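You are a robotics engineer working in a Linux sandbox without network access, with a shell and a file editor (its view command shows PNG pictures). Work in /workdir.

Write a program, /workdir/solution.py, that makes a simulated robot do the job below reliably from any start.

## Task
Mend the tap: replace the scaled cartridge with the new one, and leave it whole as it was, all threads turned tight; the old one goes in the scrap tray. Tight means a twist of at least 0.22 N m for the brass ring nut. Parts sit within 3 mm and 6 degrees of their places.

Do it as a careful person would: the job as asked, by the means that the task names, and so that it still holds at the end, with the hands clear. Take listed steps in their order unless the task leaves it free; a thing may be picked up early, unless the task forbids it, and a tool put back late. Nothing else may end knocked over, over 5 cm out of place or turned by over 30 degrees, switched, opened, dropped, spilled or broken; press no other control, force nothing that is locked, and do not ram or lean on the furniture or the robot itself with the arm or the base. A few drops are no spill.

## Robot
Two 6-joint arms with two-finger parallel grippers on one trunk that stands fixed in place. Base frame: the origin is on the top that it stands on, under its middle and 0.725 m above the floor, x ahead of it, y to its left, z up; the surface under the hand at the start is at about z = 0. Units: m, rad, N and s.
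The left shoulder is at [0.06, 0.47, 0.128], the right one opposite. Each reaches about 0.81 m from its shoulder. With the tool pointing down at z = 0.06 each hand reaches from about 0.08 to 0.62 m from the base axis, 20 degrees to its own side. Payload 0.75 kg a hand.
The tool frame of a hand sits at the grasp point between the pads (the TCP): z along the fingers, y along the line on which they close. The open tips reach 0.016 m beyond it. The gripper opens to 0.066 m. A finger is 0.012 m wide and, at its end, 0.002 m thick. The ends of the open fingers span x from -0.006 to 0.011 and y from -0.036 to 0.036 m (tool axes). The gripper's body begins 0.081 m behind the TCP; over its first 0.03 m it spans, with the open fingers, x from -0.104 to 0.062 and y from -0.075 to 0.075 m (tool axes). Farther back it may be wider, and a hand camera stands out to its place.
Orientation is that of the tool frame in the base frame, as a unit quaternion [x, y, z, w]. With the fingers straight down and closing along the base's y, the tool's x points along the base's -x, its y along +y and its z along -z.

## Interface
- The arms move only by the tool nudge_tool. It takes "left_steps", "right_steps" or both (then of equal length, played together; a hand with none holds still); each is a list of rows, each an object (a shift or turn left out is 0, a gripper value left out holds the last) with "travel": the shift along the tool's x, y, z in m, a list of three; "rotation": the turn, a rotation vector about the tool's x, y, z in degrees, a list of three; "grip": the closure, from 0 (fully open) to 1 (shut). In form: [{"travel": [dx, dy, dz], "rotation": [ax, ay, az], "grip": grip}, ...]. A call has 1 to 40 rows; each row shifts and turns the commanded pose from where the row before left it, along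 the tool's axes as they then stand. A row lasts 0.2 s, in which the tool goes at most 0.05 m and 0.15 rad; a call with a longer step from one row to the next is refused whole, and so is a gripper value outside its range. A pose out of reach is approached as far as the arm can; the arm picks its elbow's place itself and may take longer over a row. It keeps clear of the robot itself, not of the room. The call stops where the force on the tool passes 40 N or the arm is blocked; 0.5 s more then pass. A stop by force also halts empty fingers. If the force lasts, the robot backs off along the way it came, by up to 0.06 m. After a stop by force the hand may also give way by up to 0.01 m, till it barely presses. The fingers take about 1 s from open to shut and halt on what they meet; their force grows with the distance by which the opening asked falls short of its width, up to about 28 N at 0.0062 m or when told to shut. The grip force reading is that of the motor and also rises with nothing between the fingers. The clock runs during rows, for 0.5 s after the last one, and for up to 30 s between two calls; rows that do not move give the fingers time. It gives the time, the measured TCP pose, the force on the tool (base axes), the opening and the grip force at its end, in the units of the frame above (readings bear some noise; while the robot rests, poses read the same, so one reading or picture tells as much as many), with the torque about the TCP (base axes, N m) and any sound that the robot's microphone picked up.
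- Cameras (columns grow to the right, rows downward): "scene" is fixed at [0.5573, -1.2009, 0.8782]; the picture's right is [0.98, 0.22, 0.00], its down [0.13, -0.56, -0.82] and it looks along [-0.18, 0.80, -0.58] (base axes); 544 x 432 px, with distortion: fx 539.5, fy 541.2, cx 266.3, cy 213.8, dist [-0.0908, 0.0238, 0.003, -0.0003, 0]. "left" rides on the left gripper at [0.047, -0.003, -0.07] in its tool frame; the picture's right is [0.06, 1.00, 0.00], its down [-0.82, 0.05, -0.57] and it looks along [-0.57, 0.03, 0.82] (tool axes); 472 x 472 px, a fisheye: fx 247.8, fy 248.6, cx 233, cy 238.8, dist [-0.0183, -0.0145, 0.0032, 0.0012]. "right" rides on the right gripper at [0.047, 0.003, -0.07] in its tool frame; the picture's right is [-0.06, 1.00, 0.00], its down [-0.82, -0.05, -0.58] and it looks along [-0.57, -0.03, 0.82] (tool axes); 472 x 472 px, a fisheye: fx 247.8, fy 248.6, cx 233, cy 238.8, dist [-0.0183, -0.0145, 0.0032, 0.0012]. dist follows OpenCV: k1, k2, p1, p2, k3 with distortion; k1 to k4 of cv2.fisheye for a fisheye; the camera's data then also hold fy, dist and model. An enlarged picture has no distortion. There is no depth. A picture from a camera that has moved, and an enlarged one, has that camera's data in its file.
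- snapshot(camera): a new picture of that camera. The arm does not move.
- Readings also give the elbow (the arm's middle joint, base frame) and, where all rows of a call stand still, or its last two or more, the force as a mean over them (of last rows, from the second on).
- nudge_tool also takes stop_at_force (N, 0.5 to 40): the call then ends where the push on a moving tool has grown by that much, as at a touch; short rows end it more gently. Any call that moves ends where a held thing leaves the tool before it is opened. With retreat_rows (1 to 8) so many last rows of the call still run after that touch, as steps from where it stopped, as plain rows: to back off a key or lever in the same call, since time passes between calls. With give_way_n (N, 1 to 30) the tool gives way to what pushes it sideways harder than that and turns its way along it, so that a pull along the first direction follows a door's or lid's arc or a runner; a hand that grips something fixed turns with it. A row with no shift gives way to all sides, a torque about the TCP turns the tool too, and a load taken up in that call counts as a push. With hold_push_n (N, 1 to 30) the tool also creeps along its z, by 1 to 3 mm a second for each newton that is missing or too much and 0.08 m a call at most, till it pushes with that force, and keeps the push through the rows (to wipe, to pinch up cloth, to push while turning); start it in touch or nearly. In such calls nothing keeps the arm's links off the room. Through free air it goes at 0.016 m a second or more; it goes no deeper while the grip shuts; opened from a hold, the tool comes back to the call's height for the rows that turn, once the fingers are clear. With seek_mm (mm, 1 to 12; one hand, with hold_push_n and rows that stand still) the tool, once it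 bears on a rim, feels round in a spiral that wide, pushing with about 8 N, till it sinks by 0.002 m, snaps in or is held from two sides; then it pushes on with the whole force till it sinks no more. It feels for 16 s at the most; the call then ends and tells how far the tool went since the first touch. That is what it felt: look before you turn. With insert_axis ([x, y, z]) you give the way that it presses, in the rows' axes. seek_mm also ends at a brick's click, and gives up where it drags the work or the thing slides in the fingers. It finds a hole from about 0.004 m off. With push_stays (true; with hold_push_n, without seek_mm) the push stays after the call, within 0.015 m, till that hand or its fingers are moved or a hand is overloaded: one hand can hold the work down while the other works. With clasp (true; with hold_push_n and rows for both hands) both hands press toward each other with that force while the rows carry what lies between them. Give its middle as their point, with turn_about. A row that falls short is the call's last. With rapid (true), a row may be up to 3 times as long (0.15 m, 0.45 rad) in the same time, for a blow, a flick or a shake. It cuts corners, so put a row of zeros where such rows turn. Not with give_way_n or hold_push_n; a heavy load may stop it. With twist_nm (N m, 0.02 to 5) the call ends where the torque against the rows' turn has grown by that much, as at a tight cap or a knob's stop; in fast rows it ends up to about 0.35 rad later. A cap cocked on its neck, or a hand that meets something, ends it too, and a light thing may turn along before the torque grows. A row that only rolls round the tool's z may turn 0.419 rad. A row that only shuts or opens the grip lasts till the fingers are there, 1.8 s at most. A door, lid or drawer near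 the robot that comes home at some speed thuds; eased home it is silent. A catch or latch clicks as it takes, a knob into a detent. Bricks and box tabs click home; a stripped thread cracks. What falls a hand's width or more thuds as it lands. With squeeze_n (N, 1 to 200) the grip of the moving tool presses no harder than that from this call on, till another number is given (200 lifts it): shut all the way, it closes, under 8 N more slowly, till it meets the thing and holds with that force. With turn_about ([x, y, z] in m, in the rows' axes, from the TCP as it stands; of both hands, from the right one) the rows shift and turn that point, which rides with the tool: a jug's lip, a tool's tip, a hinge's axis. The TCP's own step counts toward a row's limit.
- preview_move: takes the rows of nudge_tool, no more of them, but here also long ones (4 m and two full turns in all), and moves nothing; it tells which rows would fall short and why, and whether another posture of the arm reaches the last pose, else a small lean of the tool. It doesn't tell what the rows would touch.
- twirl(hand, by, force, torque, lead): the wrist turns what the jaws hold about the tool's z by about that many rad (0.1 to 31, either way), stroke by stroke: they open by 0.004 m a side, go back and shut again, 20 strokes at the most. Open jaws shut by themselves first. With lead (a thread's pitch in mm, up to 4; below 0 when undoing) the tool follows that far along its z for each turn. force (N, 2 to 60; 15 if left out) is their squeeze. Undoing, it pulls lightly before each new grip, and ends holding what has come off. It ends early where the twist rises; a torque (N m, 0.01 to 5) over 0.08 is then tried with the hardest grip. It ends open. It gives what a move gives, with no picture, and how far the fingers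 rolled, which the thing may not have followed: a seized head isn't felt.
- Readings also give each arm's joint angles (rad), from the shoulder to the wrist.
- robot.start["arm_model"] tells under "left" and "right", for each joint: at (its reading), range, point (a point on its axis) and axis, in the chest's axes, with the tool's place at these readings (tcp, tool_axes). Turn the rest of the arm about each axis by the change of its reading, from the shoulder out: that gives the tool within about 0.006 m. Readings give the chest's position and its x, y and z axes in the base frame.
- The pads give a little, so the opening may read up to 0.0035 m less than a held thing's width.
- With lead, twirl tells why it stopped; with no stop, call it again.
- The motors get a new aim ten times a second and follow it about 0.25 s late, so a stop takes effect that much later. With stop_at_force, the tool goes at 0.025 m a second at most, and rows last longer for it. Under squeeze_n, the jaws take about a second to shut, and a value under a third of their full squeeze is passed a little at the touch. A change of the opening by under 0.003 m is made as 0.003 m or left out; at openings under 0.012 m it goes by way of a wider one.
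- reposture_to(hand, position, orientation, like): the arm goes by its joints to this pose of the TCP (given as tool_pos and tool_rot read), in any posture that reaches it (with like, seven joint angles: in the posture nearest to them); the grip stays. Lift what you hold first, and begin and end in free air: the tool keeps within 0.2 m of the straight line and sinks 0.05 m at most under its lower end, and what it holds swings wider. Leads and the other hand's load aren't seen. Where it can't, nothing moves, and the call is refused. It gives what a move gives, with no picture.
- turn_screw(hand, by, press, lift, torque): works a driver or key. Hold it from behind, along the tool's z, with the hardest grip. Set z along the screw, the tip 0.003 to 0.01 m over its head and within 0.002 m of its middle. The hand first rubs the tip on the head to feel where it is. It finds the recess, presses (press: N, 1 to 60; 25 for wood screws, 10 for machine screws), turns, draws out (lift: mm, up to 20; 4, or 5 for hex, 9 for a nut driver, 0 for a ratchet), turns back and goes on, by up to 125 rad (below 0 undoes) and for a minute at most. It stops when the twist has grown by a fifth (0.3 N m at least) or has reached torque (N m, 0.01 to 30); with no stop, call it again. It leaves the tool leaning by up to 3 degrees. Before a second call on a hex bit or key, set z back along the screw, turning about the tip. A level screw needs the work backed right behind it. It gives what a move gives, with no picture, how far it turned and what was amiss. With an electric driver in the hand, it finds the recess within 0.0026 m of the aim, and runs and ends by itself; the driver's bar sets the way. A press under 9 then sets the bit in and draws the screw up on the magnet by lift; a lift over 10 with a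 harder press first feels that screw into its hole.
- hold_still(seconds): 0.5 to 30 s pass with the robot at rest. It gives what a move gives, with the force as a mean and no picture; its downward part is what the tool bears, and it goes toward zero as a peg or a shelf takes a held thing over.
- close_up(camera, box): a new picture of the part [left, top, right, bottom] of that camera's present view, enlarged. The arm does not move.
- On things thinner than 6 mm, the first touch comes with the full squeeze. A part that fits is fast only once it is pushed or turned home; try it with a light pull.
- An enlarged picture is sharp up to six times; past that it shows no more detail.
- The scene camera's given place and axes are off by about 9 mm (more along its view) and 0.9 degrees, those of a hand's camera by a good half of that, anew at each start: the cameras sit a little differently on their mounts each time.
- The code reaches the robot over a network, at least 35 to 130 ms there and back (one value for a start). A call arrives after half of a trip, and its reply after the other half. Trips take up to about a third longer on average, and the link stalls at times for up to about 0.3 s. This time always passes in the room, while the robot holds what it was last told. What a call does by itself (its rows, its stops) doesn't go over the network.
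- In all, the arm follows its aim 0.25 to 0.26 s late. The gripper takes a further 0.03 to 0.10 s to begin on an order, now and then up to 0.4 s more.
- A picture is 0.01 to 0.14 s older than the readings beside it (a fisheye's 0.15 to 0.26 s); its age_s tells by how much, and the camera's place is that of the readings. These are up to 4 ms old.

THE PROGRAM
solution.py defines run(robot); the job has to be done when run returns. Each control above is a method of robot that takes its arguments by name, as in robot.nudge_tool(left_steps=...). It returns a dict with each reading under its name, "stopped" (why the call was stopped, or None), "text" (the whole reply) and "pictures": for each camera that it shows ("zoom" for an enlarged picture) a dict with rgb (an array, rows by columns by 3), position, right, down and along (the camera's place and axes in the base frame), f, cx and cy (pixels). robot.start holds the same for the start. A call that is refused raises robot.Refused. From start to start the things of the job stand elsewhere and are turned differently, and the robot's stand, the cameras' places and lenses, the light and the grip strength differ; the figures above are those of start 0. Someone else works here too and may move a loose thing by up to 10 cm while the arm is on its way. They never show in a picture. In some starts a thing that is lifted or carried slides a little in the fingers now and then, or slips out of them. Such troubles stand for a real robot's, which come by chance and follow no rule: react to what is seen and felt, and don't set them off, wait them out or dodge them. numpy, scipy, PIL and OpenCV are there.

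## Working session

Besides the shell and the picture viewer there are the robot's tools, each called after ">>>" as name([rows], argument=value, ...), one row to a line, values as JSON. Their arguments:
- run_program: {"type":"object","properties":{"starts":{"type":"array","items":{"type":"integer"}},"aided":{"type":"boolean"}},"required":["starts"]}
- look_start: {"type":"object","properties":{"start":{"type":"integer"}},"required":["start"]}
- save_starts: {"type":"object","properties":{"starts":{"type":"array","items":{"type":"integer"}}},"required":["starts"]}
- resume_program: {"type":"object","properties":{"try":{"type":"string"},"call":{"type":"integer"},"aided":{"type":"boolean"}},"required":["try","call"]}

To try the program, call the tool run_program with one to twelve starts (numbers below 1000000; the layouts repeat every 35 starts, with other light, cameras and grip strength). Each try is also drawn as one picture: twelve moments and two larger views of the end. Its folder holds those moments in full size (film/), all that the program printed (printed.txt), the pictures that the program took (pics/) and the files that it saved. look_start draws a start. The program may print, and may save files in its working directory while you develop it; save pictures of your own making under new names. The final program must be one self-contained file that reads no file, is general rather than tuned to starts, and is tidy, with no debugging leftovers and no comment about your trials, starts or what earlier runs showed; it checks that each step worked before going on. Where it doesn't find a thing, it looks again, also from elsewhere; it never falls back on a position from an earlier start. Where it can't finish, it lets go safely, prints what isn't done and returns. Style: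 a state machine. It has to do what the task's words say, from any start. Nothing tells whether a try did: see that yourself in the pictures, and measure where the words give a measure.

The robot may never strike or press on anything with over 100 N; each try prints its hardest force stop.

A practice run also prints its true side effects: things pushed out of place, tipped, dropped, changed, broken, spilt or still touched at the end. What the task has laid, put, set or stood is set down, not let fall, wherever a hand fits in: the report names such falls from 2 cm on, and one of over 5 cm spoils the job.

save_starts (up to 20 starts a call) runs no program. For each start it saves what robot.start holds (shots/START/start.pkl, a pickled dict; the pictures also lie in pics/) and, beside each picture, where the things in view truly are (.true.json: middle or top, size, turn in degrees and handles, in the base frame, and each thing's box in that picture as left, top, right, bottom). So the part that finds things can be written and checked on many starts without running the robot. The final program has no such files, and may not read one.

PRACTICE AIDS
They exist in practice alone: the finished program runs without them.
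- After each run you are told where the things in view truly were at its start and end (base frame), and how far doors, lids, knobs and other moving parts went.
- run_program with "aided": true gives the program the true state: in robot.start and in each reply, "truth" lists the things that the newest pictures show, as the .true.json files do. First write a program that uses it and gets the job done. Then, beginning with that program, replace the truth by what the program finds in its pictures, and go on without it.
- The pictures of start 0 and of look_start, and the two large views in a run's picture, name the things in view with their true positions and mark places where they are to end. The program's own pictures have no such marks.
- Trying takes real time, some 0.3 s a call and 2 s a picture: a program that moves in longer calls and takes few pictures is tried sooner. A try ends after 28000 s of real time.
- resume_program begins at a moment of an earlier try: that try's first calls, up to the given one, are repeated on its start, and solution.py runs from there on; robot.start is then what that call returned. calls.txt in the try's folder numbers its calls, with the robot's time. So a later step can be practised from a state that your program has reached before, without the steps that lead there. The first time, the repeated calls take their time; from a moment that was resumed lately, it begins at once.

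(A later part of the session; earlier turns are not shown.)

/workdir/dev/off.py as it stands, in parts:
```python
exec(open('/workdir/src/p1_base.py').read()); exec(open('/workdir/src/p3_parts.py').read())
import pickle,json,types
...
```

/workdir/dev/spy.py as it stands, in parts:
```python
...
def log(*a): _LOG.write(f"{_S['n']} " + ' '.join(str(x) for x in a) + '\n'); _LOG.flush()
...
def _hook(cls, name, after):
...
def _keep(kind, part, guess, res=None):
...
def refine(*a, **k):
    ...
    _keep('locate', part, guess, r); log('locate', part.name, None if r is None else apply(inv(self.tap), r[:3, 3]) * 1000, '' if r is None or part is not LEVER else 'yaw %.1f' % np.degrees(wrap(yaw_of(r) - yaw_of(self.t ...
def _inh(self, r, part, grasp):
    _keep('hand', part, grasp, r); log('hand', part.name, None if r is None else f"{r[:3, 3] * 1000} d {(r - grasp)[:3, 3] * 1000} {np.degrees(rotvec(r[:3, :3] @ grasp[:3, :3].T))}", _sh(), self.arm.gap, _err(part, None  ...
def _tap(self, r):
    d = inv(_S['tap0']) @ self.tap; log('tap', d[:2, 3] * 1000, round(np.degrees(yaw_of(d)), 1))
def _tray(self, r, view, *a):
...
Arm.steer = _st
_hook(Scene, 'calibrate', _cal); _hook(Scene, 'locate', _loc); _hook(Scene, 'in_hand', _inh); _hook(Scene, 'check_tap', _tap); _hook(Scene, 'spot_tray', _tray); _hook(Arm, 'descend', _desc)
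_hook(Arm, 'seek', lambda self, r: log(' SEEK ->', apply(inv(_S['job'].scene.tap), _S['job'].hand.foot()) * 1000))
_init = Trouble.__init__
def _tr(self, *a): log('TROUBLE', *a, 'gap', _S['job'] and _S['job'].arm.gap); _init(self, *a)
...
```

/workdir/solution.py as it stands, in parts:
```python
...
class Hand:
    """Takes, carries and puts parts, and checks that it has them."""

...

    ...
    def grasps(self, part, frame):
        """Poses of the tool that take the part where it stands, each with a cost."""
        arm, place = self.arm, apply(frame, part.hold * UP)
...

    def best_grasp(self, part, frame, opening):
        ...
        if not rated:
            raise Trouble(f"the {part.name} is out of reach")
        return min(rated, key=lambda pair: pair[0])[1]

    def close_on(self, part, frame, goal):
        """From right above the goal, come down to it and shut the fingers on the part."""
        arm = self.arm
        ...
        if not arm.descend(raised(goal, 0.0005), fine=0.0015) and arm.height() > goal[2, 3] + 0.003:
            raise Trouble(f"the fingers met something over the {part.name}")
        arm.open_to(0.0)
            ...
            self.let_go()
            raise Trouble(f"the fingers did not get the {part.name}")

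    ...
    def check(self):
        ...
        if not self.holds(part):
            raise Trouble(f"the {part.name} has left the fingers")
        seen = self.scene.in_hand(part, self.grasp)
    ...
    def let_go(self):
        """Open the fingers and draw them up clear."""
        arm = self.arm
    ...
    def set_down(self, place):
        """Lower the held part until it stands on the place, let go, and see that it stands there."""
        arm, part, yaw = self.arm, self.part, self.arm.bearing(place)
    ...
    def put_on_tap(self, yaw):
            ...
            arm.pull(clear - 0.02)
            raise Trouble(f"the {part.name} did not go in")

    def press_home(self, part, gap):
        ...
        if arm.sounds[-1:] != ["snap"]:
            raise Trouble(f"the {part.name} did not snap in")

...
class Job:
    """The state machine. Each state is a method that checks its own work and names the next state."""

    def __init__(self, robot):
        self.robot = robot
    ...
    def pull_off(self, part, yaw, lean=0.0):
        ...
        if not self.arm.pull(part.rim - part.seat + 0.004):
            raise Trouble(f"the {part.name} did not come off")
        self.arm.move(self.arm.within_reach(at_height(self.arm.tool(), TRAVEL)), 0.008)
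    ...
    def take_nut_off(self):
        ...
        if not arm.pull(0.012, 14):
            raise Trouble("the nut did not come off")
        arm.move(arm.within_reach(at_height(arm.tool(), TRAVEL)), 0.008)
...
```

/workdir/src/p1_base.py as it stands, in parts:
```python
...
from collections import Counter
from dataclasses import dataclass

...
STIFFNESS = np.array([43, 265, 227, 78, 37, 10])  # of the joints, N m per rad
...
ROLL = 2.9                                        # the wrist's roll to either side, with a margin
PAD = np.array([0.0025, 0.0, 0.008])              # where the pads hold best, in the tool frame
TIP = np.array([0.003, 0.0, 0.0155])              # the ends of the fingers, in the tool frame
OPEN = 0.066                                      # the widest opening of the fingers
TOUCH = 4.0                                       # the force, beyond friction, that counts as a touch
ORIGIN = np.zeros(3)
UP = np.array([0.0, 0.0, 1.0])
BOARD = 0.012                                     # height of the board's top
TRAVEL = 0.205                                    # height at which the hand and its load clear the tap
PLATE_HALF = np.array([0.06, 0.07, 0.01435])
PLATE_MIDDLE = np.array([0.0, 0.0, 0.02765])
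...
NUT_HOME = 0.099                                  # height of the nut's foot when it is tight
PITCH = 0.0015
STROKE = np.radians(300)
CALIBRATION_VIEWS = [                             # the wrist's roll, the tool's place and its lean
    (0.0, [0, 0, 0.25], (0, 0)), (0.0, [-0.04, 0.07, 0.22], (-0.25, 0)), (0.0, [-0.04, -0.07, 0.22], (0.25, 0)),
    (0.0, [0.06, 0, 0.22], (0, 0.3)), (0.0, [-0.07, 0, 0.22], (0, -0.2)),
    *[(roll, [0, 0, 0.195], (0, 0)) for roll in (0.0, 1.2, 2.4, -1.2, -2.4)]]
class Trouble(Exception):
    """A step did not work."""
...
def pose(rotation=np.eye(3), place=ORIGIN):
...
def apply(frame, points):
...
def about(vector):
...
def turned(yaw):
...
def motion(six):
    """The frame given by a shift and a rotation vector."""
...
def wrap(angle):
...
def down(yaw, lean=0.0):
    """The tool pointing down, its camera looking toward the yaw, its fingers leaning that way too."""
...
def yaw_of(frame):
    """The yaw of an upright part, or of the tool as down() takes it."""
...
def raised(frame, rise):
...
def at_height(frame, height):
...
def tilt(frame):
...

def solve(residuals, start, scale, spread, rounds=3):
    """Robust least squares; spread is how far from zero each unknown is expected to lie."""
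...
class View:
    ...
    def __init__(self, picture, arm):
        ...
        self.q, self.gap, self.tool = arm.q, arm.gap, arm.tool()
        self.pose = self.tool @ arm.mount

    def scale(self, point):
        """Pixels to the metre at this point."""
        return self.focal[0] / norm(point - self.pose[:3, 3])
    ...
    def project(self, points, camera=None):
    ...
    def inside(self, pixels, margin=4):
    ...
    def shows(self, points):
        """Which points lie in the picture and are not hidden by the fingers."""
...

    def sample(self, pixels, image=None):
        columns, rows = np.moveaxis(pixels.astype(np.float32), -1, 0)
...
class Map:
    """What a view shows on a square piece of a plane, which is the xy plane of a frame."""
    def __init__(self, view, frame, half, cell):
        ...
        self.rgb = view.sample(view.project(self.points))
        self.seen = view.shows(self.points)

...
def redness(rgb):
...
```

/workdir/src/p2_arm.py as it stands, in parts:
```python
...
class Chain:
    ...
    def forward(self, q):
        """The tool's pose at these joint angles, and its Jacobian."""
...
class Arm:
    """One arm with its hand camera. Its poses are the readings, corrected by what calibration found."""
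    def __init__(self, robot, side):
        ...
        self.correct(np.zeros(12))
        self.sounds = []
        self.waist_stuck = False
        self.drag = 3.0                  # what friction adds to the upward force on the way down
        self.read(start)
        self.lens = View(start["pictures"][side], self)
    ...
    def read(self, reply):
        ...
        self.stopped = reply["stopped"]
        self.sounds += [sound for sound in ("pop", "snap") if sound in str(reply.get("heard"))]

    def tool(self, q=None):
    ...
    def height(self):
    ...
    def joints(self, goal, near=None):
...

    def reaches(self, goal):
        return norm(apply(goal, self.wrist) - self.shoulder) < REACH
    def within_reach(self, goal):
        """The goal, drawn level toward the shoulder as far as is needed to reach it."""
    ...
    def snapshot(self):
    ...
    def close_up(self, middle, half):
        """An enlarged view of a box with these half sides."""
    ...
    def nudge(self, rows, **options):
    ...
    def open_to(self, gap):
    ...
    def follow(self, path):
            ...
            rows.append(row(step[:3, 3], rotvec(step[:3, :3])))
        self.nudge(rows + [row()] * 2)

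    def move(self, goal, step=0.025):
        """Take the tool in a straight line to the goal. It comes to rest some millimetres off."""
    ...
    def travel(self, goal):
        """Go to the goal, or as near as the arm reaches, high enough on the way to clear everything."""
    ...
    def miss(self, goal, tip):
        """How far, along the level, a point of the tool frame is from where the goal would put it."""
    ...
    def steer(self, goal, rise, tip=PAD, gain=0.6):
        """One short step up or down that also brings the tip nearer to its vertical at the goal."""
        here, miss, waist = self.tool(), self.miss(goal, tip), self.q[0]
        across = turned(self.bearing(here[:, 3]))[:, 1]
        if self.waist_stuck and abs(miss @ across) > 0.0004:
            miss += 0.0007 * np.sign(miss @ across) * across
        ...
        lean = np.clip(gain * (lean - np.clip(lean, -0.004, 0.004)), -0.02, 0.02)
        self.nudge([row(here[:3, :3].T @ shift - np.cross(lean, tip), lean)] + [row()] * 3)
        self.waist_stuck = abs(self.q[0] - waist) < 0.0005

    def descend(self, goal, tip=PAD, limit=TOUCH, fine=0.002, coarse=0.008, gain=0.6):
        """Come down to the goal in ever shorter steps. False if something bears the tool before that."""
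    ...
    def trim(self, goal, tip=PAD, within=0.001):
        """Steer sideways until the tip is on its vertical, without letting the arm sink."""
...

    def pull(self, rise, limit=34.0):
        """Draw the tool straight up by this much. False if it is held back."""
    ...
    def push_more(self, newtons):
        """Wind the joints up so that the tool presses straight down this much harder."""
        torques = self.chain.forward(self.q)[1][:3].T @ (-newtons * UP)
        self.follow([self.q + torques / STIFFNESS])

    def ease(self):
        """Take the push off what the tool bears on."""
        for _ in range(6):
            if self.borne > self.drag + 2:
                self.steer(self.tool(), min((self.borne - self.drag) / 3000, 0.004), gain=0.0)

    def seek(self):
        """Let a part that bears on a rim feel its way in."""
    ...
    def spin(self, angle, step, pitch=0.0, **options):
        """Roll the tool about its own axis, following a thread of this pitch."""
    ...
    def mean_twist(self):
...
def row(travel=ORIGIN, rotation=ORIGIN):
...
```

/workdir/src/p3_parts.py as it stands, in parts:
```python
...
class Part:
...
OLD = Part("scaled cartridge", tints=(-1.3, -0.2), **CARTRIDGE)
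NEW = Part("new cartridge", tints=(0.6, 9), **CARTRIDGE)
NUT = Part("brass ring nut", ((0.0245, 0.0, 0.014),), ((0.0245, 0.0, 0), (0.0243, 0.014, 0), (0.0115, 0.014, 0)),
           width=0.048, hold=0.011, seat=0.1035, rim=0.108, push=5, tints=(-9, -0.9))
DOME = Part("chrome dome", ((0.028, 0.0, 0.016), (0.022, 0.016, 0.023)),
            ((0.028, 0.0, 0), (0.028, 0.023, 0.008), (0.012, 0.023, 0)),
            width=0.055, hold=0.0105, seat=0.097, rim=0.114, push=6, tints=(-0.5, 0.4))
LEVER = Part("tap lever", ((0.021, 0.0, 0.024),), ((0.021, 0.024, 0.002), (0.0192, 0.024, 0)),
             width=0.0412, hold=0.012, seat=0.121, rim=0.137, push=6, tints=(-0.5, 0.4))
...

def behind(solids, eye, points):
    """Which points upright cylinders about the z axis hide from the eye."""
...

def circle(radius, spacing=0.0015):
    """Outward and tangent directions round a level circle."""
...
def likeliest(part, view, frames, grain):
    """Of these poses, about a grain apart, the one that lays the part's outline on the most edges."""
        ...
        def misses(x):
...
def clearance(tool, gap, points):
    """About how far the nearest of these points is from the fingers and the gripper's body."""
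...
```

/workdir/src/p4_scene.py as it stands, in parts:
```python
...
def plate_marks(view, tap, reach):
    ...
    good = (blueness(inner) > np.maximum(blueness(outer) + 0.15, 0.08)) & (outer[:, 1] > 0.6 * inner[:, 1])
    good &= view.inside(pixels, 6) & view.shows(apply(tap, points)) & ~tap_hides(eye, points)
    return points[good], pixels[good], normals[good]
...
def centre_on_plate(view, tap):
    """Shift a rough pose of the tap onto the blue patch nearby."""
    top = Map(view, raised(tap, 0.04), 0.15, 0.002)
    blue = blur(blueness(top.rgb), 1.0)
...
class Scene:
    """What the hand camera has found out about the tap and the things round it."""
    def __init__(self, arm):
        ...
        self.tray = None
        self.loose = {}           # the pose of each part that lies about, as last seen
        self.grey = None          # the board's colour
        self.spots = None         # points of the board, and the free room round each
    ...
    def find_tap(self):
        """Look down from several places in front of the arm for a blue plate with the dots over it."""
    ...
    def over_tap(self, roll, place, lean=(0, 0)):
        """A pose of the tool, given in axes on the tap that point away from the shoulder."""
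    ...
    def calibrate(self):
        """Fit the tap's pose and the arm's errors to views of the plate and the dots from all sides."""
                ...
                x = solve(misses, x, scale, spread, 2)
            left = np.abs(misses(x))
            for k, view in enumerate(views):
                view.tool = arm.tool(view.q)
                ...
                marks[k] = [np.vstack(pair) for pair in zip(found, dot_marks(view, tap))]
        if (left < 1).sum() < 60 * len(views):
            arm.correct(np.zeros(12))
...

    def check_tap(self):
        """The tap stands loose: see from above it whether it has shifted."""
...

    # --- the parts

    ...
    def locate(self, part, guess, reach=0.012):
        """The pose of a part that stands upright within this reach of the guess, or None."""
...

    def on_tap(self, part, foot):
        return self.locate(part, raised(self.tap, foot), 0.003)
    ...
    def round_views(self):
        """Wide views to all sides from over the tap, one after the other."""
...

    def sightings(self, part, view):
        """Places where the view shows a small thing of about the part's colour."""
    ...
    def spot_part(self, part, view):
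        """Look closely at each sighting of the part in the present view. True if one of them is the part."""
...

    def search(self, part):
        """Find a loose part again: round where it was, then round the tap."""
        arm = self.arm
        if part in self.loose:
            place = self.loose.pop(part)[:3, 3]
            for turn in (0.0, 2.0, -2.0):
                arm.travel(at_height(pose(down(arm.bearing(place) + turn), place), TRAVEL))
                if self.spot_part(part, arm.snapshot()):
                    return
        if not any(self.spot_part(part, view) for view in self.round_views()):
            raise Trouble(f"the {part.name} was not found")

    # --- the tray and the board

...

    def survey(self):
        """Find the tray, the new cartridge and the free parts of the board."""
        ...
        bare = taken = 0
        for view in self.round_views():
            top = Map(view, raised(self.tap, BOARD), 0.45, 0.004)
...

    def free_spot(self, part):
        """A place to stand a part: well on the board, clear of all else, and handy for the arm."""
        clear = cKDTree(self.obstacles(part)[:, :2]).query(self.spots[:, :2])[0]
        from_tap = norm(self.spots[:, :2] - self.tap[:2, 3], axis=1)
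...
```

```bash
cd /workdir
python - <<'EOF'
import re
def sub(f,a,b,n=1):
    s=open(f).read(); assert s.count(a)>=1,(f,a); open(f,'w').write(s.replace(a,b) if n==0 else s.replace(a,b,n))
f='src/p1_base.py'
sub(f,"TOUCH = 4.0                                       # the force, beyond friction, that counts as a touch\n",
"DRAG = 3.0                                        # what friction adds to the upward force on the way down\nTOUCH = 4.0                                       # the force, beyond friction, that counts as a touch\n")
sub(f,"""PITCH = 0.0015
STROKE = np.radians(300)
""","""PITCH = 0.0015
STROKE = np.radians(300)                          # a whole number of the nut's flats
TIGHT = 0.22                                      # the least twist that counts as tight, N m
ATTEMPTS = 6                                      # at each step of the job
""")
sub(f,"""        self.pose = self.tool @ arm.mount

""","""        self.pose = self.tool @ arm.mount
        self.part, self.grasp = arm.part, arm.grasp

""")
sub(f,"""    def sample(self, pixels, image=None):""",'''    def shows_beyond(self, points):
        """The same, for points that the part in the hand may hide as well."""
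        if self.part is None:
            return self.shows(points)
        local = inv(self.tool @ self.grasp)
        solids = [(radius + 0.004, bottom - 0.004, top) for radius, bottom, top in self.part.solids]
        return self.shows(points) & ~behind(solids, apply(local, self.pose[:3, 3]), apply(local, points))

    def sample(self, pixels, image=None):''')
sub(f,"self.seen = view.shows(self.points)","self.seen = view.shows_beyond(self.points)")
s=open('src/p3_parts.py').read(); i=s.index('def behind'); j=s.index('def circle'); beh=s[i:j]; open('src/p3_parts.py','w').write(s[:i]+s[j:])
sub(f,"def solve(residuals",beh+"def solve(residuals")
sub('src/p3_parts.py',"width=0.055,","width=0.0542,")
sub('dev/off.py',"q=None,","q=None,part=None,grasp=None,")

f='src/p2_arm.py'
sub(f,"""        self.sounds = []
        self.waist_stuck = False
        self.drag = 3.0                  # what friction adds to the upward force on the way down
""","""        self.part = None                 # what the fingers hold
        self.grasp = None                # its pose in the tool frame
        self.snapped = False             # whether a part was heard to snap in
        self.strain = 0.0                # the upward force whose bending of the arm is being offset
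        self.waist_stuck = False
""")
sub(f,"""        self.sounds += [sound for sound in ("pop", "snap") if sound in str(reply.get("heard"))]
""","""        self.snapped |= "snap" in str(reply.get("heard"))
""")
sub(f,'''    def reaches(self, goal):''','''    def bending(self, newtons):
        """How an upward force bends the joints, and how that shifts and turns the tool."""
        jacobian = self.chain.forward(self.q)[1]
        angles = newtons * jacobian[2] / STIFFNESS
        return angles, jacobian[:3] @ angles, jacobian[3:] @ angles

    def reaches(self, goal):''')
sub(f,"""        self.nudge(rows + [row()] * 2)
""","""        self.nudge(rows + [row()] * 2)
        self.strain = 0.0
""")
sub(f,'''        """One short step up or down that also brings the tip nearer to its vertical at the goal."""
''','''        """One short step up or down that also brings the tip nearer to its vertical at the goal.

        A push or pull bends the arm sideways too, which would jam a part in its seat; that is offset."""
''')
sub(f,"""        self.nudge([row(here[:3, :3].T @ shift - np.cross(lean, tip), lean)] + [row()] * 3)
        self.waist_stuck = abs(self.q[0] - waist) < 0.0005
""","""        strain = self.borne - np.clip(self.borne, -2 * DRAG, 2 * DRAG)
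        _, bent, tipped = self.bending(strain - self.strain)
        shift = (shift - bent * [1, 1, 0]) @ here[:3, :3] - np.cross(lean, tip)
        self.nudge([row(shift, lean - tipped @ here[:3, :3])] + [row()] * 3)
        self.strain = 0.0 if self.stopped else strain
        self.waist_stuck = abs(self.q[0] - waist) < 0.0005
""")
sub(f,"""        torques = self.chain.forward(self.q)[1][:3].T @ (-newtons * UP)
        self.follow([self.q + torques / STIFFNESS])
""","""        self.follow([self.q - self.bending(newtons)[0]])
""")
sub(f,"self.drag","DRAG",0)
sub(f,"""    def ease(self):
        \"\"\"Take the push off what the tool bears on.\"\"\"
        for _ in range(6):
            if self.borne > DRAG + 2:
                self.steer(self.tool(), min((self.borne - DRAG) / 3000, 0.004), gain=0.0)
""","""    def ease(self):
        \"\"\"Take the push or pull off the tool.\"\"\"
        for _ in range(12):
            if not -3 * DRAG < self.borne < DRAG + 2:
                self.steer(self.tool(), np.clip((self.borne - DRAG) / 3000, -0.004, 0.004), gain=0.0)
""")

f='src/p4_scene.py'
sub(f,"view.inside(pixels, 6) & view.shows(apply(tap, points))","view.inside(pixels, 6) & view.shows_beyond(apply(tap, points))")
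sub(f,"top = Map(view, raised(tap, 0.04), 0.15, 0.002)","top = Map(view, raised(tap, 0.04), 0.2, 0.002)")
s=open(f).read()
i=s.index("    def check_tap(self):"); j=s.index("    # --- the parts")
s=s[:i]+'''    def fit_tap(self, guess, reaches):
        """Take the tap's pose from a close view of its plate. False if the plate is not near the guess."""
        view = self.arm.close_up(apply(guess, PLATE_MIDDLE), [0.085, 0.085, 0.015])
        tap, marks = fit_plate(view, guess, reaches, [0.003, 0.003, 1e-6, 1e-6, 1e-6, 0.03])
        if (np.abs(marks[0][:, :2]) > PLATE_HALF[:2] - 0.003).sum(0).min() < 12:
            return False
        self.tap = pose(turned(yaw_of(tap)), tap[:3, 3] * [1, 1, 0])
        return True

    def check_tap(self):
        """The tap stands loose: follow its small shifts, from above it."""
        if not self.fit_tap(self.tap, (12, 6, 3)):
            raise Trouble("the tap is not where it was")

    def follow_tap(self):
        """Find the tap again, wherever it has been moved."""
        for view in self.views_from(self.tap[:3, 3], (0.0, 1.2, 2.4, -1.2, -2.4)):
            for turn in (0.0, 0.25, -0.25, 0.5, -0.5):
                if self.fit_tap(centre_on_plate(view, self.tap @ pose(turned(turn))), (25, 15, 8, 4, 3)):
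                    return
        raise Trouble("the tap was not found again")

'''+s[j:]
i=s.index("    def on_tap(self"); j=s.index("    def sightings(")
s=s[:i]+'''    def on_tap(self, part):
        """The pose of the part if it is seen in its place on the tap, else None."""
        for roll in (0.0, 1.2, -1.2):
            self.arm.travel(self.over_tap(roll, [0, 0, part.seat + part.height + 0.05]))
            self.check_tap()
            frame = self.locate(part, raised(self.tap, part.seat), 0.003)
            if frame is not None:
                return frame
        return None

    def in_hand(self):
        """The pose of the held part in the tool frame, seen anew, or None. It may have slid or swung."""
        part, tool = self.arm.part, self.arm.tool()
        guess, pads = tool @ self.arm.grasp, tool @ pose(place=PAD)
        view = self.arm.close_up(apply(guess, part.height / 2 * UP), [0.04, 0.04, part.height / 2])
        spread = [0.002, 0.0005, 0.001, 0.003, 0.02, 0.03 if part is LEVER else 0.003]
        best, most = refine(part, view, guess, pads, spread)
        for grain in (0.0015, 0.003):
            steps = np.arange(-4, 5) * grain
            frames = [pads @ motion([x, 0, z, 0, swing / 0.03, 0]) @ inv(pads) @ guess
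                      for x in steps for z in steps for swing in steps]
            frame, share = refine(part, view, likeliest(part, view, frames, grain), pads, spread)
            if share > most + 0.05:
                best, most = frame, share
        return inv(tool) @ best if most > 0.5 else None

    def views_from(self, place, rolls=(-2.4, -1.2, 0.0, 1.2, 2.4)):
        """Wide views to all sides from over a place, one after the other."""
        for roll in rolls:
            self.arm.travel(pose(down(self.arm.bearing(place) - roll), [*place[:2], 0.25]))
            yield self.arm.snapshot()

    def views_all_over(self, *first):
        """Wide views from the given places, then from over the tap and from either side of it."""
        shoulder, tap = self.arm.shoulder, self.tap[:3, 3]
        for place in (*first, *(shoulder + turned(turn) @ (tap - shoulder) for turn in (0.0, 0.45, -0.45))):
            yield from self.views_from(place, (0.0, 1.2, 2.4, -1.2, -2.4))

'''+s[j:]
i=s.index("    def search(self"); j=s.index("    # --- the tray")
s=s[:i]+'''    def search(self, part):
        """Find a part that is not where it was thought to be: round there first, then all over."""
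        last = [self.loose.pop(part)[:3, 3]] if part in self.loose else []
        if all(norm(place[:2] - self.tap[:2, 3]) < 0.05 for place in last) and self.on_tap(part) is not None:
            self.fitted.add(part)
        elif not any(self.spot_part(part, view) for view in self.views_all_over(*last)):
            raise Trouble(f"the {part.name} was not found")

'''+s[j:]
s=s.replace('''    def survey(self):''','''    def find_tray(self):
        if not any(self.spot_tray(view) for view in self.views_all_over()):
            raise Trouble("the scrap tray was not found")

    def in_tray(self, frame):
        """Whether the tray's red lies all round a cartridge that stands under the hand."""
        view, ring = self.arm.snapshot(), 0.022 * circle(0.022)[0]
        points = apply(frame, ring[~behind(((0.02, 0.0, 0.063),), apply(inv(frame), view.pose[:3, 3]), ring)])
        red = redness(view.sample(view.project(points)[None])[0]) - redness(self.grey) > 0.5
        return red.sum() > max(0.8 * view.shows(points).sum(), 10)

    def survey(self):''')
s=s.replace("for view in self.round_views():","for view in self.views_from(self.tap[:3, 3]):")
s=s.replace("""        self.loose = {}           #""","""        self.fitted = {LEVER, DOME, NUT, OLD}
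        self.loose = {}           #""")
s=s.replace("""            left = np.abs(misses(x))
""","""            agreed = np.split(np.abs(misses(x)) < 1.5, np.cumsum([len(found[0]) for found in marks])[:-1])
""").replace("if (left < 1).sum() < 60 * len(views):","if min(map(np.sum, agreed)) < 45:")
open(f,'w').write(s)
EOF
cat > src/p5_job.py <<'EOF'


# ---------------------------------------------------------------- handling parts

class Hand:
    """Takes, carries and puts parts, and checks that it has them."""

    def __init__(self, arm, scene):
        self.arm, self.scene = arm, scene

    # --- taking

    def grasps(self, part, frame):
        """Poses of the tool that take the part where it stands, each with a cost."""
        arm, place = self.arm, apply(frame, part.hold * UP)
        if part is LEVER:
            yaws = [(yaw_of(frame) + half + turn, half + abs(turn)) for half in (0, np.pi) for turn in (0, 0.6, -0.6)]
        else:
            yaws = [(arm.bearing(place) + turn, abs(turn)) for turn in np.arange(-2.4, 2.5, 0.3)]
        for yaw, cost in yaws:
            for lean in np.arange(0.0, 0.91, 0.15):
                goal = pose(down(yaw, lean), place) @ pose(place=-PAD)
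                at_tap = raised(self.scene.tap, part.seat) @ inv(frame) @ goal
                if (arm.reaches(raised(goal, 0.04)) and abs(arm.roll(goal)) < ROLL
                        and (part is not LEVER or abs(arm.roll(at_tap)) < ROLL - 0.2)):
                    yield goal, 0.1 * cost + lean

    def best_grasp(self, part, frame, opening):
        points = self.scene.obstacles(part)
        rated = [(cost + 200 * max(0.012 - clearance(goal, opening, points), 0), goal)
                 for goal, cost in self.grasps(part, frame)]
        if not rated:
            raise Trouble(f"the {part.name} is out of reach")
        return min(rated, key=lambda pair: pair[0])[1]

    def close_on(self, part, frame, goal):
        """From right above the goal, come down to it and shut the fingers on the part."""
        arm = self.arm
        arm.descend(raised(goal, part.height - part.hold + 0.011), fine=0.004)
        arm.trim(goal, within=0.0015)
        if not arm.descend(raised(goal, 0.0005), fine=0.0015) and arm.height() > goal[2, 3] + 0.003:
            raise Trouble(f"the fingers met something over the {part.name}")
        arm.open_to(0.0)
        if abs(arm.gap - part.width) > 0.0025:
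            raise Trouble(f"the fingers did not get the {part.name}")
        arm.part, arm.grasp = part, inv(arm.tool()) @ frame
        arm.grasp[1, 3] = 0.0

    def take_on_tap(self, part, foot, yaw, lean=0.0, pad=PAD):
        """Shut the fingers on a part of the tap whose foot is at this height."""
        arm, scene = self.arm, self.scene

        def goal():
            return pose(down(yaw, lean), apply(scene.tap, (foot + part.hold) * UP)) @ pose(place=-pad)

        arm.open_to(OPEN)
        arm.travel(raised(goal(), 0.055))
        scene.check_tap()
        self.close_on(part, raised(scene.tap, foot), goal())

    def draw_off(self, limit):
        """Pull the gripped part off the tap. False if it stays there."""
        arm, part = self.arm, self.arm.part
        if not arm.pull(part.rim - part.seat + 0.006, limit):
            self.check()
            arm.ease()
            return False
        self.scene.fitted.discard(part)
        arm.move(arm.within_reach(at_height(arm.tool(), TRAVEL)), 0.008)
        self.check()
        return True

    def pull_off(self, part, yaw, lean=0.0):
        self.take_on_tap(part, part.seat, yaw, lean)
        if not self.draw_off(35):
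            raise Trouble(f"the {part.name} did not come off")

    def pick_up(self, part):
        """Take up a loose part."""
        arm, scene = self.arm, self.scene
        guess, opening = scene.loose[part], min(part.width + 0.03, OPEN)
        goal = self.best_grasp(part, guess, opening)
        arm.open_to(OPEN)
        arm.travel(raised(goal, 0.055))
        frame = scene.locate(part, guess)
        if frame is None:
            scene.search(part)
            raise Trouble(f"the {part.name} was not where it had been")
        scene.loose[part] = frame
        if part is LEVER and abs(wrap(yaw_of(frame) - yaw_of(guess))) > 0.15:
            raise Trouble(f"the {part.name} has been turned")
        arm.open_to(opening)
        self.close_on(part, frame, pose(place=frame[:3, 3] - guess[:3, 3]) @ goal)
        del scene.loose[part]
        arm.move(raised(arm.tool(), 0.04), 0.008)
        self.check()

    # --- holding

    def holds(self):
        return self.arm.part is not None and self.arm.gap > 0.45 * self.arm.part.width

    def check(self):
        """Make sure that the part is still held, and see how it lies. True if the fingers have it squarely."""
        arm, part = self.arm, self.arm.part
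        if not self.holds():
            raise Trouble(f"the {part.name} has left the fingers")
        seen = self.scene.in_hand()
        if seen is None:
            return False
        arm.grasp, pads = seen, apply(inv(seen), PAD)
        return abs(arm.gap - part.width) < 0.002 and norm(pads[:2]) < 0.005 and pads[2] < part.height + 0.004

    def foot(self):
        return (self.arm.tool() @ self.arm.grasp)[:3, 3]

    def standing(self, place):
        """The pose of the tool that stands the held part upright on the place."""
        tool = inv(self.arm.grasp)
        return pose(turned(self.arm.bearing(place) - yaw_of(tool)), place) @ tool

    # --- putting

    def let_go(self):
        """Open the fingers and draw them up clear."""
        arm = self.arm
        arm.ease()
        arm.open_to(min(arm.gap + 0.03, OPEN))
        arm.part = None
        arm.move(arm.within_reach(at_height(arm.tool(), min(arm.height() + 0.06, 0.3))), 0.012)
        arm.open_to(OPEN)

    def set_down(self, place):
        """Lower the held part until it stands on the place, let go, and see that it stands there."""
        arm, scene, part = self.arm, self.scene, self.arm.part
        arm.travel(raised(self.standing(place), 0.075))
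        self.check()
        goal = self.standing(place)
        for _ in range(8):
            if not arm.reaches(raised(goal, 0.04)):
                goal = pose(about(-0.06 * goal[:3, 1]), place) @ pose(place=-place) @ goal
        arm.move(arm.within_reach(raised(goal, 0.07)))
        arm.descend(raised(goal, -0.02), arm.grasp[:3, 3], coarse=0.005)
        foot = self.foot()
        if foot[2] > place[2] + 0.012 or not self.holds():
            scene.avoid(place)
            raise Trouble(f"the {part.name} could not be set down")
        guess = pose(turned(yaw_of(arm.tool() @ arm.grasp)), [*foot[:2], place[2]])
        scene.loose[part] = guess
        self.let_go()
        frame = scene.locate(part, guess)
        if frame is None:
            scene.search(part)
        else:
            scene.loose[part] = frame

    def park(self):
        if self.arm.part is not None:
            self.set_down(self.scene.free_spot())

    def put_on_tap(self):
        """Lower the held part into its place in the tap and let go."""
        arm, scene, part = self.arm, self.scene, self.arm.part

        def seated():
            if part is LEVER:
                return raised(scene.tap, part.seat) @ inv(arm.grasp)
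            return self.standing(apply(scene.tap, part.seat * UP))

        clear = (part.rim if part is NEW else LEVER.rim) + 0.025 - part.seat
        arm.travel(raised(seated(), clear))
        if not self.check():
            self.park()
            raise Trouble(f"the {part.name} lay badly in the fingers")
        scene.check_tap()
        goal, tip, arm.snapped = seated(), arm.grasp[:3, 3], False
        arm.move(raised(goal, clear - 0.005), 0.005)
        poised = raised(goal, part.rim - part.seat + 0.003)
        if arm.descend(poised, tip, fine=0.0015):
            arm.trim(poised, tip, 0.0005)
            arm.descend(raised(poised, -0.009), tip, fine=0.0015, coarse=0.0015)
        if self.holds() and self.foot()[2] > max(part.rim - 0.004, part.seat + 0.002):
            arm.ease()
            arm.seek()
        borne = not arm.descend(raised(goal, -0.01), tip, part.push, 0.003, 0.003, gain=0.2)
        self.check()
        if not borne or self.foot()[2] > part.seat + 0.006:
            raise Trouble(f"the {part.name} did not go in")
        scene.fitted.add(part)
        self.let_go()

    def press_home(self, part, gap):
        """Press on the part's top with the fingertips, until it snaps in or bears a firm push."""
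        arm, top = self.arm, apply(self.scene.tap, (part.seat + part.height) * UP)
        goal = pose(down(arm.bearing(top)), top) @ pose(place=-TIP)
        arm.travel(raised(goal, 0.03))
        arm.open_to(gap)
        arm.descend(raised(goal, 0.005), TIP)
        arm.trim(goal, TIP)
        arm.descend(raised(goal, -0.004), TIP)
        push = 0.0
        while not (arm.snapped or arm.stopped) and arm.borne < 34 and push < 45:
            if abs(arm.height() - goal[2, 3]) > 0.004:
                break
            arm.push_more(3.0)
            push += 3.0
        if not arm.stopped:
            arm.push_more(-push)
        arm.move(raised(arm.tool(), 0.04), 0.008)
        arm.open_to(OPEN)


class Wrench:
    """Turns the ring nut with the fingers, stroke by stroke."""

    def __init__(self, hand):
        self.hand, self.arm, self.scene = hand, hand.arm, hand.scene
        self.foot = NUT_HOME      # the nut's height, reckoned from its turns
        self.idle = 0.0           # the twist that the wrist's own friction takes

    def grip(self, roll):
        """Take the nut afresh with the wrist at this roll."""
        arm, tap = self.arm, self.scene.tap
        yaw = arm.bearing(tap[:, 3]) - roll
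        if arm.part is None:
            return self.hand.take_on_tap(NUT, self.foot, yaw, pad=PAD * UP)
        arm.open_to(OPEN)
        arm.part = None
        goal = pose(down(yaw), apply(tap, (self.foot + NUT.hold + PAD[2]) * UP))
        arm.move(raised(arm.tool(), 0.03), 0.012)
        arm.spin(arm.joints(goal)[5] - arm.q[5], 0.35)
        self.idle = abs(arm.mean_twist())
        self.hand.close_on(NUT, raised(tap, self.foot), goal)

    def turn(self, angle, step, **options):
        """Turn the gripped nut, clockwise if the angle is above zero."""
        arm, before = self.arm, self.arm.q[5]
        arm.spin(angle, step, PITCH, **options)
        self.foot = np.clip(self.foot - PITCH * (arm.q[5] - before) / (2 * np.pi), NUT_HOME, NUT.seat)
        if not self.hand.holds() or norm(arm.miss(self.scene.tap, ORIGIN)) > 0.008:
            raise Trouble("the fingers slid off the nut")

    def undo(self):
        """Unscrew the nut and lift it off."""
        for _ in range(8):
            self.grip(STROKE / 2)
            self.turn(-STROKE, 0.15)
            if self.foot >= NUT.seat and self.hand.draw_off(13):
                return
        raise Trouble("the nut did not come off")

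    def run_down(self):
        """Screw the nut on until it is tight. False if it does not get so."""
        for _ in range(8):
            self.grip(-STROKE / 2)
            self.turn(STROKE, 0.06, twist_nm=0.18)
            if self.arm.stopped and self.pull_tight():
                return self.foot < NUT_HOME + PITCH
        return False

    def pull_tight(self):
        """With a fresh grip, turn on in small steps until the twist is well over tight."""
        arm, most = self.arm, 0.0
        self.grip(arm.roll(arm.tool()) % (np.pi / 6) - np.pi / 3 * np.sign(arm.q[5]))
        for _ in range(12):
            self.turn(0.03, 0.04)
            most = max(most, arm.mean_twist() - max(self.idle, 0.1))
            if most > 1.55 * TIGHT:
                break
        arm.spin(-most / STIFFNESS[5], 0.1)
        return most > 1.25 * TIGHT


# ---------------------------------------------------------------- the job

class Job:
    """The state machine. Each state is a method that checks its own work and names the next state.

    A state that fails is tried again after recover(), which brings up to date where the tap and the parts are."""

    def __init__(self, robot):
        self.robot = robot
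        self.arm = Arm(robot, "right")
        self.scene = Scene(self.arm)
        self.hand = Hand(self.arm, self.scene)
        self.wrench = Wrench(self.hand)

    def run(self):
        state, failures, troubled = self.make_room, Counter(), False
        while state is not None:
            try:
                if troubled:
                    self.recover()
                state, troubled = state(), False
            except (Trouble, self.robot.Refused) as trouble:
                failures[state], troubled = failures[state] + 1, True
                if failures[state] == ATTEMPTS:
                    return self.give_up(state, trouble)
        print("The tap is mended, and the scaled cartridge is in the scrap tray.")

    def back_off(self):
        """Get the hand up clear: with a free part that it holds, without one that sits in the tap."""
        arm, scene, part = self.arm, self.scene, self.arm.part
        if self.hand.holds() and part not in scene.fitted:
            if arm.pull(np.clip(TRAVEL - arm.height(), 0.0, 0.04), 25):
                return
        if part is not None and not (self.hand.holds() and part in scene.fitted):
            scene.fitted.discard(part)
            scene.loose[part] = pose(place=[*arm.tool()[:2, 3], BOARD])
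            scene.unseen.add(part)
        self.hand.let_go()

    def recover(self):
        self.back_off()
        if self.scene.grey is not None:
            self.scene.follow_tap()
            for part in list(self.scene.unseen):
                self.scene.search(part)

    def give_up(self, state, trouble):
        for step in (self.back_off, self.hand.park, self.hand.park, self.back_off):
            with suppress(Trouble, self.robot.Refused):
                step()
        print(f"Not done: the step '{state.__name__.replace('_', ' ')}' and all after it, because {trouble}.")

    # --- finding things

    def make_room(self):
        other = Arm(self.robot, "left")
        rest = pose(down(0.0), other.shoulder + [0.22, -0.02, 0.17])
        if other.tool()[1, 3] < rest[1, 3] - 0.1:
            other.move(rest)
        return self.find_the_tap

    def find_the_tap(self):
        self.scene.find_tap()
        self.scene.calibrate()
        return self.look_round

    def look_round(self):
        self.scene.survey()
        if self.scene.tray is None:
            self.scene.find_tray()
        if NEW not in self.scene.loose:
            self.scene.search(NEW)
        return self.take_lever_off

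    # --- taking the tap apart

    def bearing(self):
        return self.arm.bearing(self.scene.tap[:, 3])

    def take_lever_off(self):
        if LEVER in self.scene.fitted:
            self.hand.pull_off(LEVER, yaw_of(self.scene.tap))
        self.hand.park()
        return self.take_dome_off

    def take_dome_off(self):
        if DOME in self.scene.fitted:
            self.hand.pull_off(DOME, self.bearing())
        self.hand.park()
        return self.take_nut_off

    def take_nut_off(self):
        if NUT in self.scene.fitted:
            self.wrench.undo()
        self.hand.park()
        return self.scrap_old_cartridge

    def scrap_old_cartridge(self):
        hand, scene = self.hand, self.scene
        if scene.tray is None:
            scene.find_tray()
        if OLD in scene.fitted:
            lean = np.pi - tilt(hand.best_grasp(OLD, scene.tray, 0.02))
            hand.pull_off(OLD, self.bearing(), lean)
        elif OLD in scene.loose:
            hand.pick_up(OLD)
        tray, scene.tray = scene.tray, None
        hand.set_down(tray[:3, 3])
        if not (OLD in scene.loose and scene.in_tray(scene.loose[OLD])):
            raise Trouble("the scaled cartridge is not in the tray")
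        scene.tray = tray
        return self.put_new_cartridge_in

    # --- putting it together

    def fit(self, part):
        """Put the part in its place unless it is there, and see it there."""
        scene = self.scene
        if part in scene.loose:
            self.hand.pick_up(part)
        if part not in scene.fitted:
            self.hand.put_on_tap()
        frame = scene.on_tap(part)
        if frame is None:
            scene.fitted.discard(part)
            scene.unseen.add(part)
            raise Trouble(f"the {part.name} is not seen in its place")
        return frame

    def snap_on(self, part, gap):
        self.hand.press_home(part, gap)
        if not self.arm.snapped:
            self.hand.pull_off(part, yaw_of(self.scene.tap))
            raise Trouble(f"the {part.name} did not snap in")

    def put_new_cartridge_in(self):
        self.fit(NEW)
        return self.screw_nut_on

    def screw_nut_on(self):
        self.fit(NUT)
        if not self.wrench.run_down():
            self.wrench.undo()
            raise Trouble("the nut did not come tight at the end of its thread")
        self.hand.let_go()
        return self.put_dome_on

    def put_dome_on(self):
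        self.fit(DOME)
        self.snap_on(DOME, 0.03)
        self.fit(DOME)
        return self.put_lever_on

    def put_lever_on(self):
        self.align_lever(np.radians(3))
        self.snap_on(LEVER, 0.0)
        self.align_lever(np.radians(4.5))
        return self.draw_back

    def align_lever(self, within):
        yaw = yaw_of(self.fit(LEVER))
        if abs(wrap(yaw - yaw_of(self.scene.tap))) > within:
            self.hand.pull_off(LEVER, yaw)
            raise Trouble("the lever was not in line with the spout")

    def draw_back(self):
        self.arm.travel(self.scene.over_tap(0.0, [-0.05, 0.0, 0.28]))


def run(robot):
    Job(robot).run()
EOF
python - <<'EOF'
def sub(f,a,b,n=1):
    s=open(f).read(); assert s.count(a)>=1,(f,a); open(f,'w').write(s.replace(a,b) if n==0 else s.replace(a,b,n))
import os; os.chdir('/workdir')
sub('src/p1_base.py',"from dataclasses","from contextlib import suppress\nfrom dataclasses")
f='src/p4_scene.py'
sub(f,"""        self.grey = None  ""","""        self.unseen = set()       # the parts that have to be looked for
        self.grey = None  """)
sub(f,"""        last = [self.loose.pop(part)[:3, 3]] if part in self.loose else []
""","""        self.unseen.add(part)
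        last = [self.loose.pop(part)[:3, 3]] if part in self.loose else []
""")
sub(f,"""            raise Trouble(f"the {part.name} was not found")
""","""            raise Trouble(f"the {part.name} was not found")
        self.unseen.remove(part)
""")
sub(f,"""    def free_spot(self, part):""","""    def avoid(self, place):
        self.room[norm(self.spots - place, axis=1) < 0.04] = 0.0

    def free_spot(self):""")
sub(f,"cKDTree(self.obstacles(part)[:, :2])","cKDTree(self.obstacles()[:, :2])")
sub('src/p2_arm.py',"def pull(self, rise, limit=34.0):","def pull(self, rise, limit):")
f='dev/spy.py'
sub(f,"""def _inh(self, r, part, grasp):
""","""def _inh(self, r):
    part, grasp = self.arm.part, self.arm.grasp
""")
sub(f,"""def _tap(self, r):
    d = inv(_S['tap0']) @ self.tap; log('tap', d[:2, 3] * 1000, round(np.degrees(yaw_of(d)), 1))""","""_fp = fit_plate
def fit_plate(*a):
    r = _fp(*a); _S['marks'] = (np.abs(r[1][0][:, :2]) > PLATE_HALF[:2] - 0.003).sum(0); return r
def _tap(self, r, guess, reaches):
    d = inv(_S['tap0']) @ self.tap; t = _S['now'].get('mixer tap body'); e = ''
    if t and 'W' in _S: e = 'err %s' % ((apply(self.tap, [-.0313, 0, .06]) - apply(_S['W'], t['centre']))[:2] * 1000)
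    if not r or min(_S['marks']) < 18: _keep('tap', None, None)
    log('tap', r, _S['marks'], d[:2, 3] * 1000, round(np.degrees(yaw_of(d)), 1), e)""")
sub(f,"_hook(Scene, 'check_tap', _tap)","_hook(Scene, 'fit_tap', _tap)")
sub(f,"_init = Trouble.__init__","""_hook(Arm, 'mean_twist', lambda self, r: _S.setdefault('tw', []).append(f'{np.degrees(self.q[5]):.0f}:{r * 100:.0f}'))
_hook(Wrench, 'pull_tight', lambda self, r: log('TIGHT', r, 'foot', round(self.foot * 1000, 1), 'grip', _S['last'].get('right_grasp_force'), 'gap', self.arm.gap, *_S.pop('tw')[-9:]))
_hook(Scene, 'in_tray', lambda self, r, f: log('in_tray', r))
_pull = Arm.pull
def _pl(self, *a):
    n = _S['n']; r = _pull(self, *a); F = np.array([d['r']['right_ft_force'] for d in _S['trace'][n:]] or [[0, 0, 0]])
    log(' pull', self.part and self.part.name, r, 'fz', F[:, 2].min(), 'side', round(norm(F[:, :2], axis=1).max())); return r
Arm.pull = _pl
_init = Trouble.__init__""")
EOF
tools/mk
```

```text
(no output)
```

>>> run_program(starts=[5,12,21,4,6,7], aided=true)

```text
start 5: the program ran to its end; ended at 468 s after 331 calls; force stops 0; side effects: none; picture: runs/022_start5/film.png
truly, at the start (base frame, m): mixer tap body middle [0.286, -0.053, 0.06], turned -124.0 degrees; new cartridge middle [0.351, 0.123, 0.044], turned 178.0 degrees; chrome dome middle [0.312, -0.071, 0.109], turned -124.0 degrees; tap lever middle [0.29, -0.056, 0.133], turned -124.0 degrees; scrap tray top [0.233, 0.157, 0.016], turned -109.0 degrees; scrap tray middle [0.233, 0.157, 0.025], turned -109.0 degrees; plumbing board middle [0.308, -0.004, 0.006], turned -89.0 degrees; tap leaflet middle [0.6, 0.04, 0.133], turned -89.0 degrees
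truly, at the end (base frame, m): mixer tap body middle [0.286, -0.053, 0.06], turned -124.0 degrees; new cartridge middle [0.351, 0.123, 0.044], turned 178.0 degrees; brass ring nut middle [0.406, -0.179, 0.019], turned 176.0 degrees; chrome dome middle [0.326, -0.245, 0.024], turned -142.0 degrees; tap lever middle [0.213, -0.232, 0.024], turned -33.0 degrees; scaled cartridge middle [0.312, -0.071, 0.106], turned -124.0 degrees; scrap tray top [0.233, 0.157, 0.016], turned -109.0 degrees; plumbing board middle [0.308, -0.004, 0.006], turned -89.0 degrees; scrap tray middle [0.233, 0.157, 0.025], turned -109.0 degrees; tap leaflet middle [0.6, 0.04, 0.133], turned -89.0 degrees
Not done: the step 'scrap old cartridge' and all after it, because the tap is not where it was.

start 12: the program ran to its end; ended at 1152 s after 809 calls; force stops 0; side effects: none; picture: runs/022_start12/film.png
truly, at the start (base frame, m): mixer tap body middle [0.329, -0.095, 0.06], turned -71.0 degrees; new cartridge middle [0.379, 0.077, 0.044], turned -97.0 degrees; chrome dome middle [0.359, -0.084, 0.109], turned -71.0 degrees; tap lever middle [0.333, -0.093, 0.133], turned -71.0 degrees; scrap tray top [0.235, 0.097, 0.016], turned -114.0 degrees; scrap tray middle [0.235, 0.097, 0.025], turned -114.0 degrees; plumbing board middle [0.307, -0.076, 0.006], turned -88.0 degrees; tap leaflet middle [0.591, -0.031, 0.133], turned -93.0 degrees
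truly, at the end (base frame, m): mixer tap body middle [0.328, -0.096, 0.06], turned -71.0 degrees; new cartridge middle [0.358, -0.085, 0.105], turned -105.0 degrees; chrome dome middle [0.358, -0.085, 0.109], turned -73.0 degrees; tap lever middle [0.238, -0.242, 0.024], turned -37.0 degrees; scaled cartridge middle [0.24, 0.093, 0.048], turned -51.0 degrees; scrap tray top [0.234, 0.096, 0.016], turned -114.0 degrees; plumbing board middle [0.307, -0.077, 0.006], turned -88.0 degrees; scrap tray middle [0.234, 0.096, 0.025], turned -114.0 degrees; tap leaflet middle [0.591, -0.031, 0.133], turned -93.0 degrees
Not done: the step 'put lever on' and all after it, because the tap lever was not where it had been.

start 21: the program ran to its end; ended at 1148 s after 748 calls; force stops 0; side effects: none; picture: runs/022_start21/film.png
truly, at the start (base frame, m): mixer tap body middle [0.301, -0.078, 0.06], turned -49.0 degrees; new cartridge middle [0.348, 0.114, 0.044], turned 84.0 degrees; chrome dome middle [0.325, -0.058, 0.109], turned -49.0 degrees; tap lever middle [0.305, -0.075, 0.133], turned -49.0 degrees; scrap tray top [0.2, 0.155, 0.016], turned -81.0 degrees; scrap tray middle [0.2, 0.155, 0.025], turned -81.0 degrees; plumbing board middle [0.292, -0.001, 0.006], turned -88.0 degrees; tap leaflet middle [0.584, -0.101, 0.133], turned -92.0 degrees
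truly, at the end (base frame, m): mixer tap body middle [0.301, -0.079, 0.06], turned -49.0 degrees; new cartridge middle [0.325, -0.058, 0.105], turned 74.0 degrees; chrome dome middle [0.325, -0.058, 0.109], turned -48.0 degrees; tap lever middle [0.304, -0.075, 0.133], turned -50.0 degrees; scaled cartridge middle [0.203, 0.15, 0.048], turned -25.0 degrees; scrap tray top [0.2, 0.155, 0.016], turned -81.0 degrees; plumbing board middle [0.292, -0.001, 0.006], turned -88.0 degrees; tap leaflet middle [0.584, -0.101, 0.133], turned -92.0 degrees; scrap tray middle [0.2, 0.155, 0.025], turned -81.0 degrees
The tap is mended, and the scaled cartridge is in the scrap tray.

start 4: the program ran to its end; ended at 1153 s after 782 calls; force stops 0; side effects: none; picture: runs/022_start4/film.png
truly, at the start (base frame, m): mixer tap body middle [0.243, -0.137, 0.06], turned -91.0 degrees; new cartridge middle [0.28, 0.03, 0.044], turned 42.0 degrees; chrome dome middle [0.275, -0.138, 0.109], turned -91.0 degrees; tap lever middle [0.248, -0.137, 0.133], turned -91.0 degrees; scrap tray top [0.19, 0.126, 0.016], turned -178.0 degrees; plumbing board middle [0.276, -0.053, 0.006], turned -89.0 degrees; tap leaflet middle [0.55, -0.12, 0.133], turned -90.0 degrees
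truly, at the end (base frame, m): mixer tap body middle [0.243, -0.138, 0.06], turned -92.0 degrees; new cartridge middle [0.275, -0.139, 0.105], turned 32.0 degrees; chrome dome middle [0.275, -0.139, 0.109], turned -91.0 degrees; tap lever middle [0.248, -0.136, 0.133], turned -97.0 degrees; scaled cartridge middle [0.193, 0.121, 0.048], turned -69.0 degrees; scrap tray top [0.19, 0.126, 0.016], turned -178.0 degrees; plumbing board middle [0.276, -0.054, 0.006], turned -89.0 degrees; tap leaflet middle [0.55, -0.12, 0.133], turned -90.0 degrees; scrap tray middle [0.19, 0.126, 0.025], turned -178.0 degrees
The tap is mended, and the scaled cartridge is in the scrap tray.

start 6: the program ran to its end; ended at 1131 s after 774 calls; force stops 0; side effects: none; picture: runs/022_start6/film.png
truly, at the start (base frame, m): mixer tap body middle [0.301, -0.2, 0.06], turned -86.0 degrees; new cartridge middle [0.353, -0.03, 0.044], turned 20.0 degrees; chrome dome middle [0.332, -0.197, 0.109], turned -86.0 degrees; tap lever middle [0.305, -0.199, 0.133], turned -86.0 degrees; scrap tray top [0.229, 0.07, 0.016], turned -86.0 degrees; plumbing board middle [0.297, -0.176, 0.006], turned -86.0 degrees; tap leaflet middle [0.587, -0.159, 0.133], turned -91.0 degrees
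truly, at the end (base frame, m): mixer tap body middle [0.301, -0.2, 0.06], turned -86.0 degrees; new cartridge middle [0.332, -0.198, 0.105], turned 9.0 degrees; chrome dome middle [0.332, -0.197, 0.109], turned -90.0 degrees; tap lever middle [0.305, -0.199, 0.133], turned -86.0 degrees; scaled cartridge middle [0.245, 0.067, 0.048], turned -57.0 degrees; scrap tray top [0.229, 0.07, 0.016], turned -86.0 degrees; plumbing board middle [0.297, -0.176, 0.006], turned -86.0 degrees; tap leaflet middle [0.587, -0.159, 0.133], turned -91.0 degrees; scrap tray middle [0.229, 0.07, 0.025], turned -86.0 degrees
The tap is mended, and the scaled cartridge is in the scrap tray.

start 7: the program ran to its end; ended at 1242 s after 825 calls; force stops 0; side effects: none; picture: runs/022_start7/film.png
truly, at the start (base frame, m): mixer tap body middle [0.349, -0.387, 0.06], turned -17.0 degrees; new cartridge middle [0.247, -0.1, 0.044], turned 133.0 degrees; chrome dome middle [0.358, -0.356, 0.109], turned -17.0 degrees; tap lever middle [0.35, -0.382, 0.133], turned -17.0 degrees; scrap tray top [0.122, -0.164, 0.016], turned -39.0 degrees; utility room door lever middle [0.416, 0.479, 0.296], turned to -0.0 degrees (shut 0.0, open 40.0); plumbing board middle [0.347, -0.284, 0.006], turned -39.0 degrees; utility room door middle [0.613, 0.69, 0.274], turned to 88.0 degrees (shut 0.0, open 100.0)
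truly, at the end (base frame, m): mixer tap body middle [0.348, -0.387, 0.06], turned -17.0 degrees; new cartridge middle [0.358, -0.356, 0.105], turned 91.0 degrees; chrome dome middle [0.358, -0.356, 0.109], turned -23.0 degrees; tap lever middle [0.349, -0.382, 0.133], turned -19.0 degrees; scaled cartridge middle [0.128, -0.168, 0.048], turned 42.0 degrees; scrap tray top [0.122, -0.164, 0.016], turned -39.0 degrees; utility room door lever middle [0.416, 0.479, 0.296], turned to -0.0 degrees (shut 0.0, open 40.0); plumbing board middle [0.346, -0.284, 0.006], turned -39.0 degrees; utility room door middle [0.613, 0.69, 0.274], turned to 88.0 degrees (shut 0.0, open 100.0); scrap tray middle [0.122, -0.164, 0.025], turned -39.0 degrees
truly, parts that move: utility room door lever turns from 0 (shut) to 40 (open) degrees: -0 at the start, -0 to -0 on the way, -0 at the end; utility room door turns from 0 (shut) to 100 (open) degrees: 88 at the start, 88 to 88 on the way, 88 at the end
The tap is mended, and the scaled cartridge is in the scrap tray.
```

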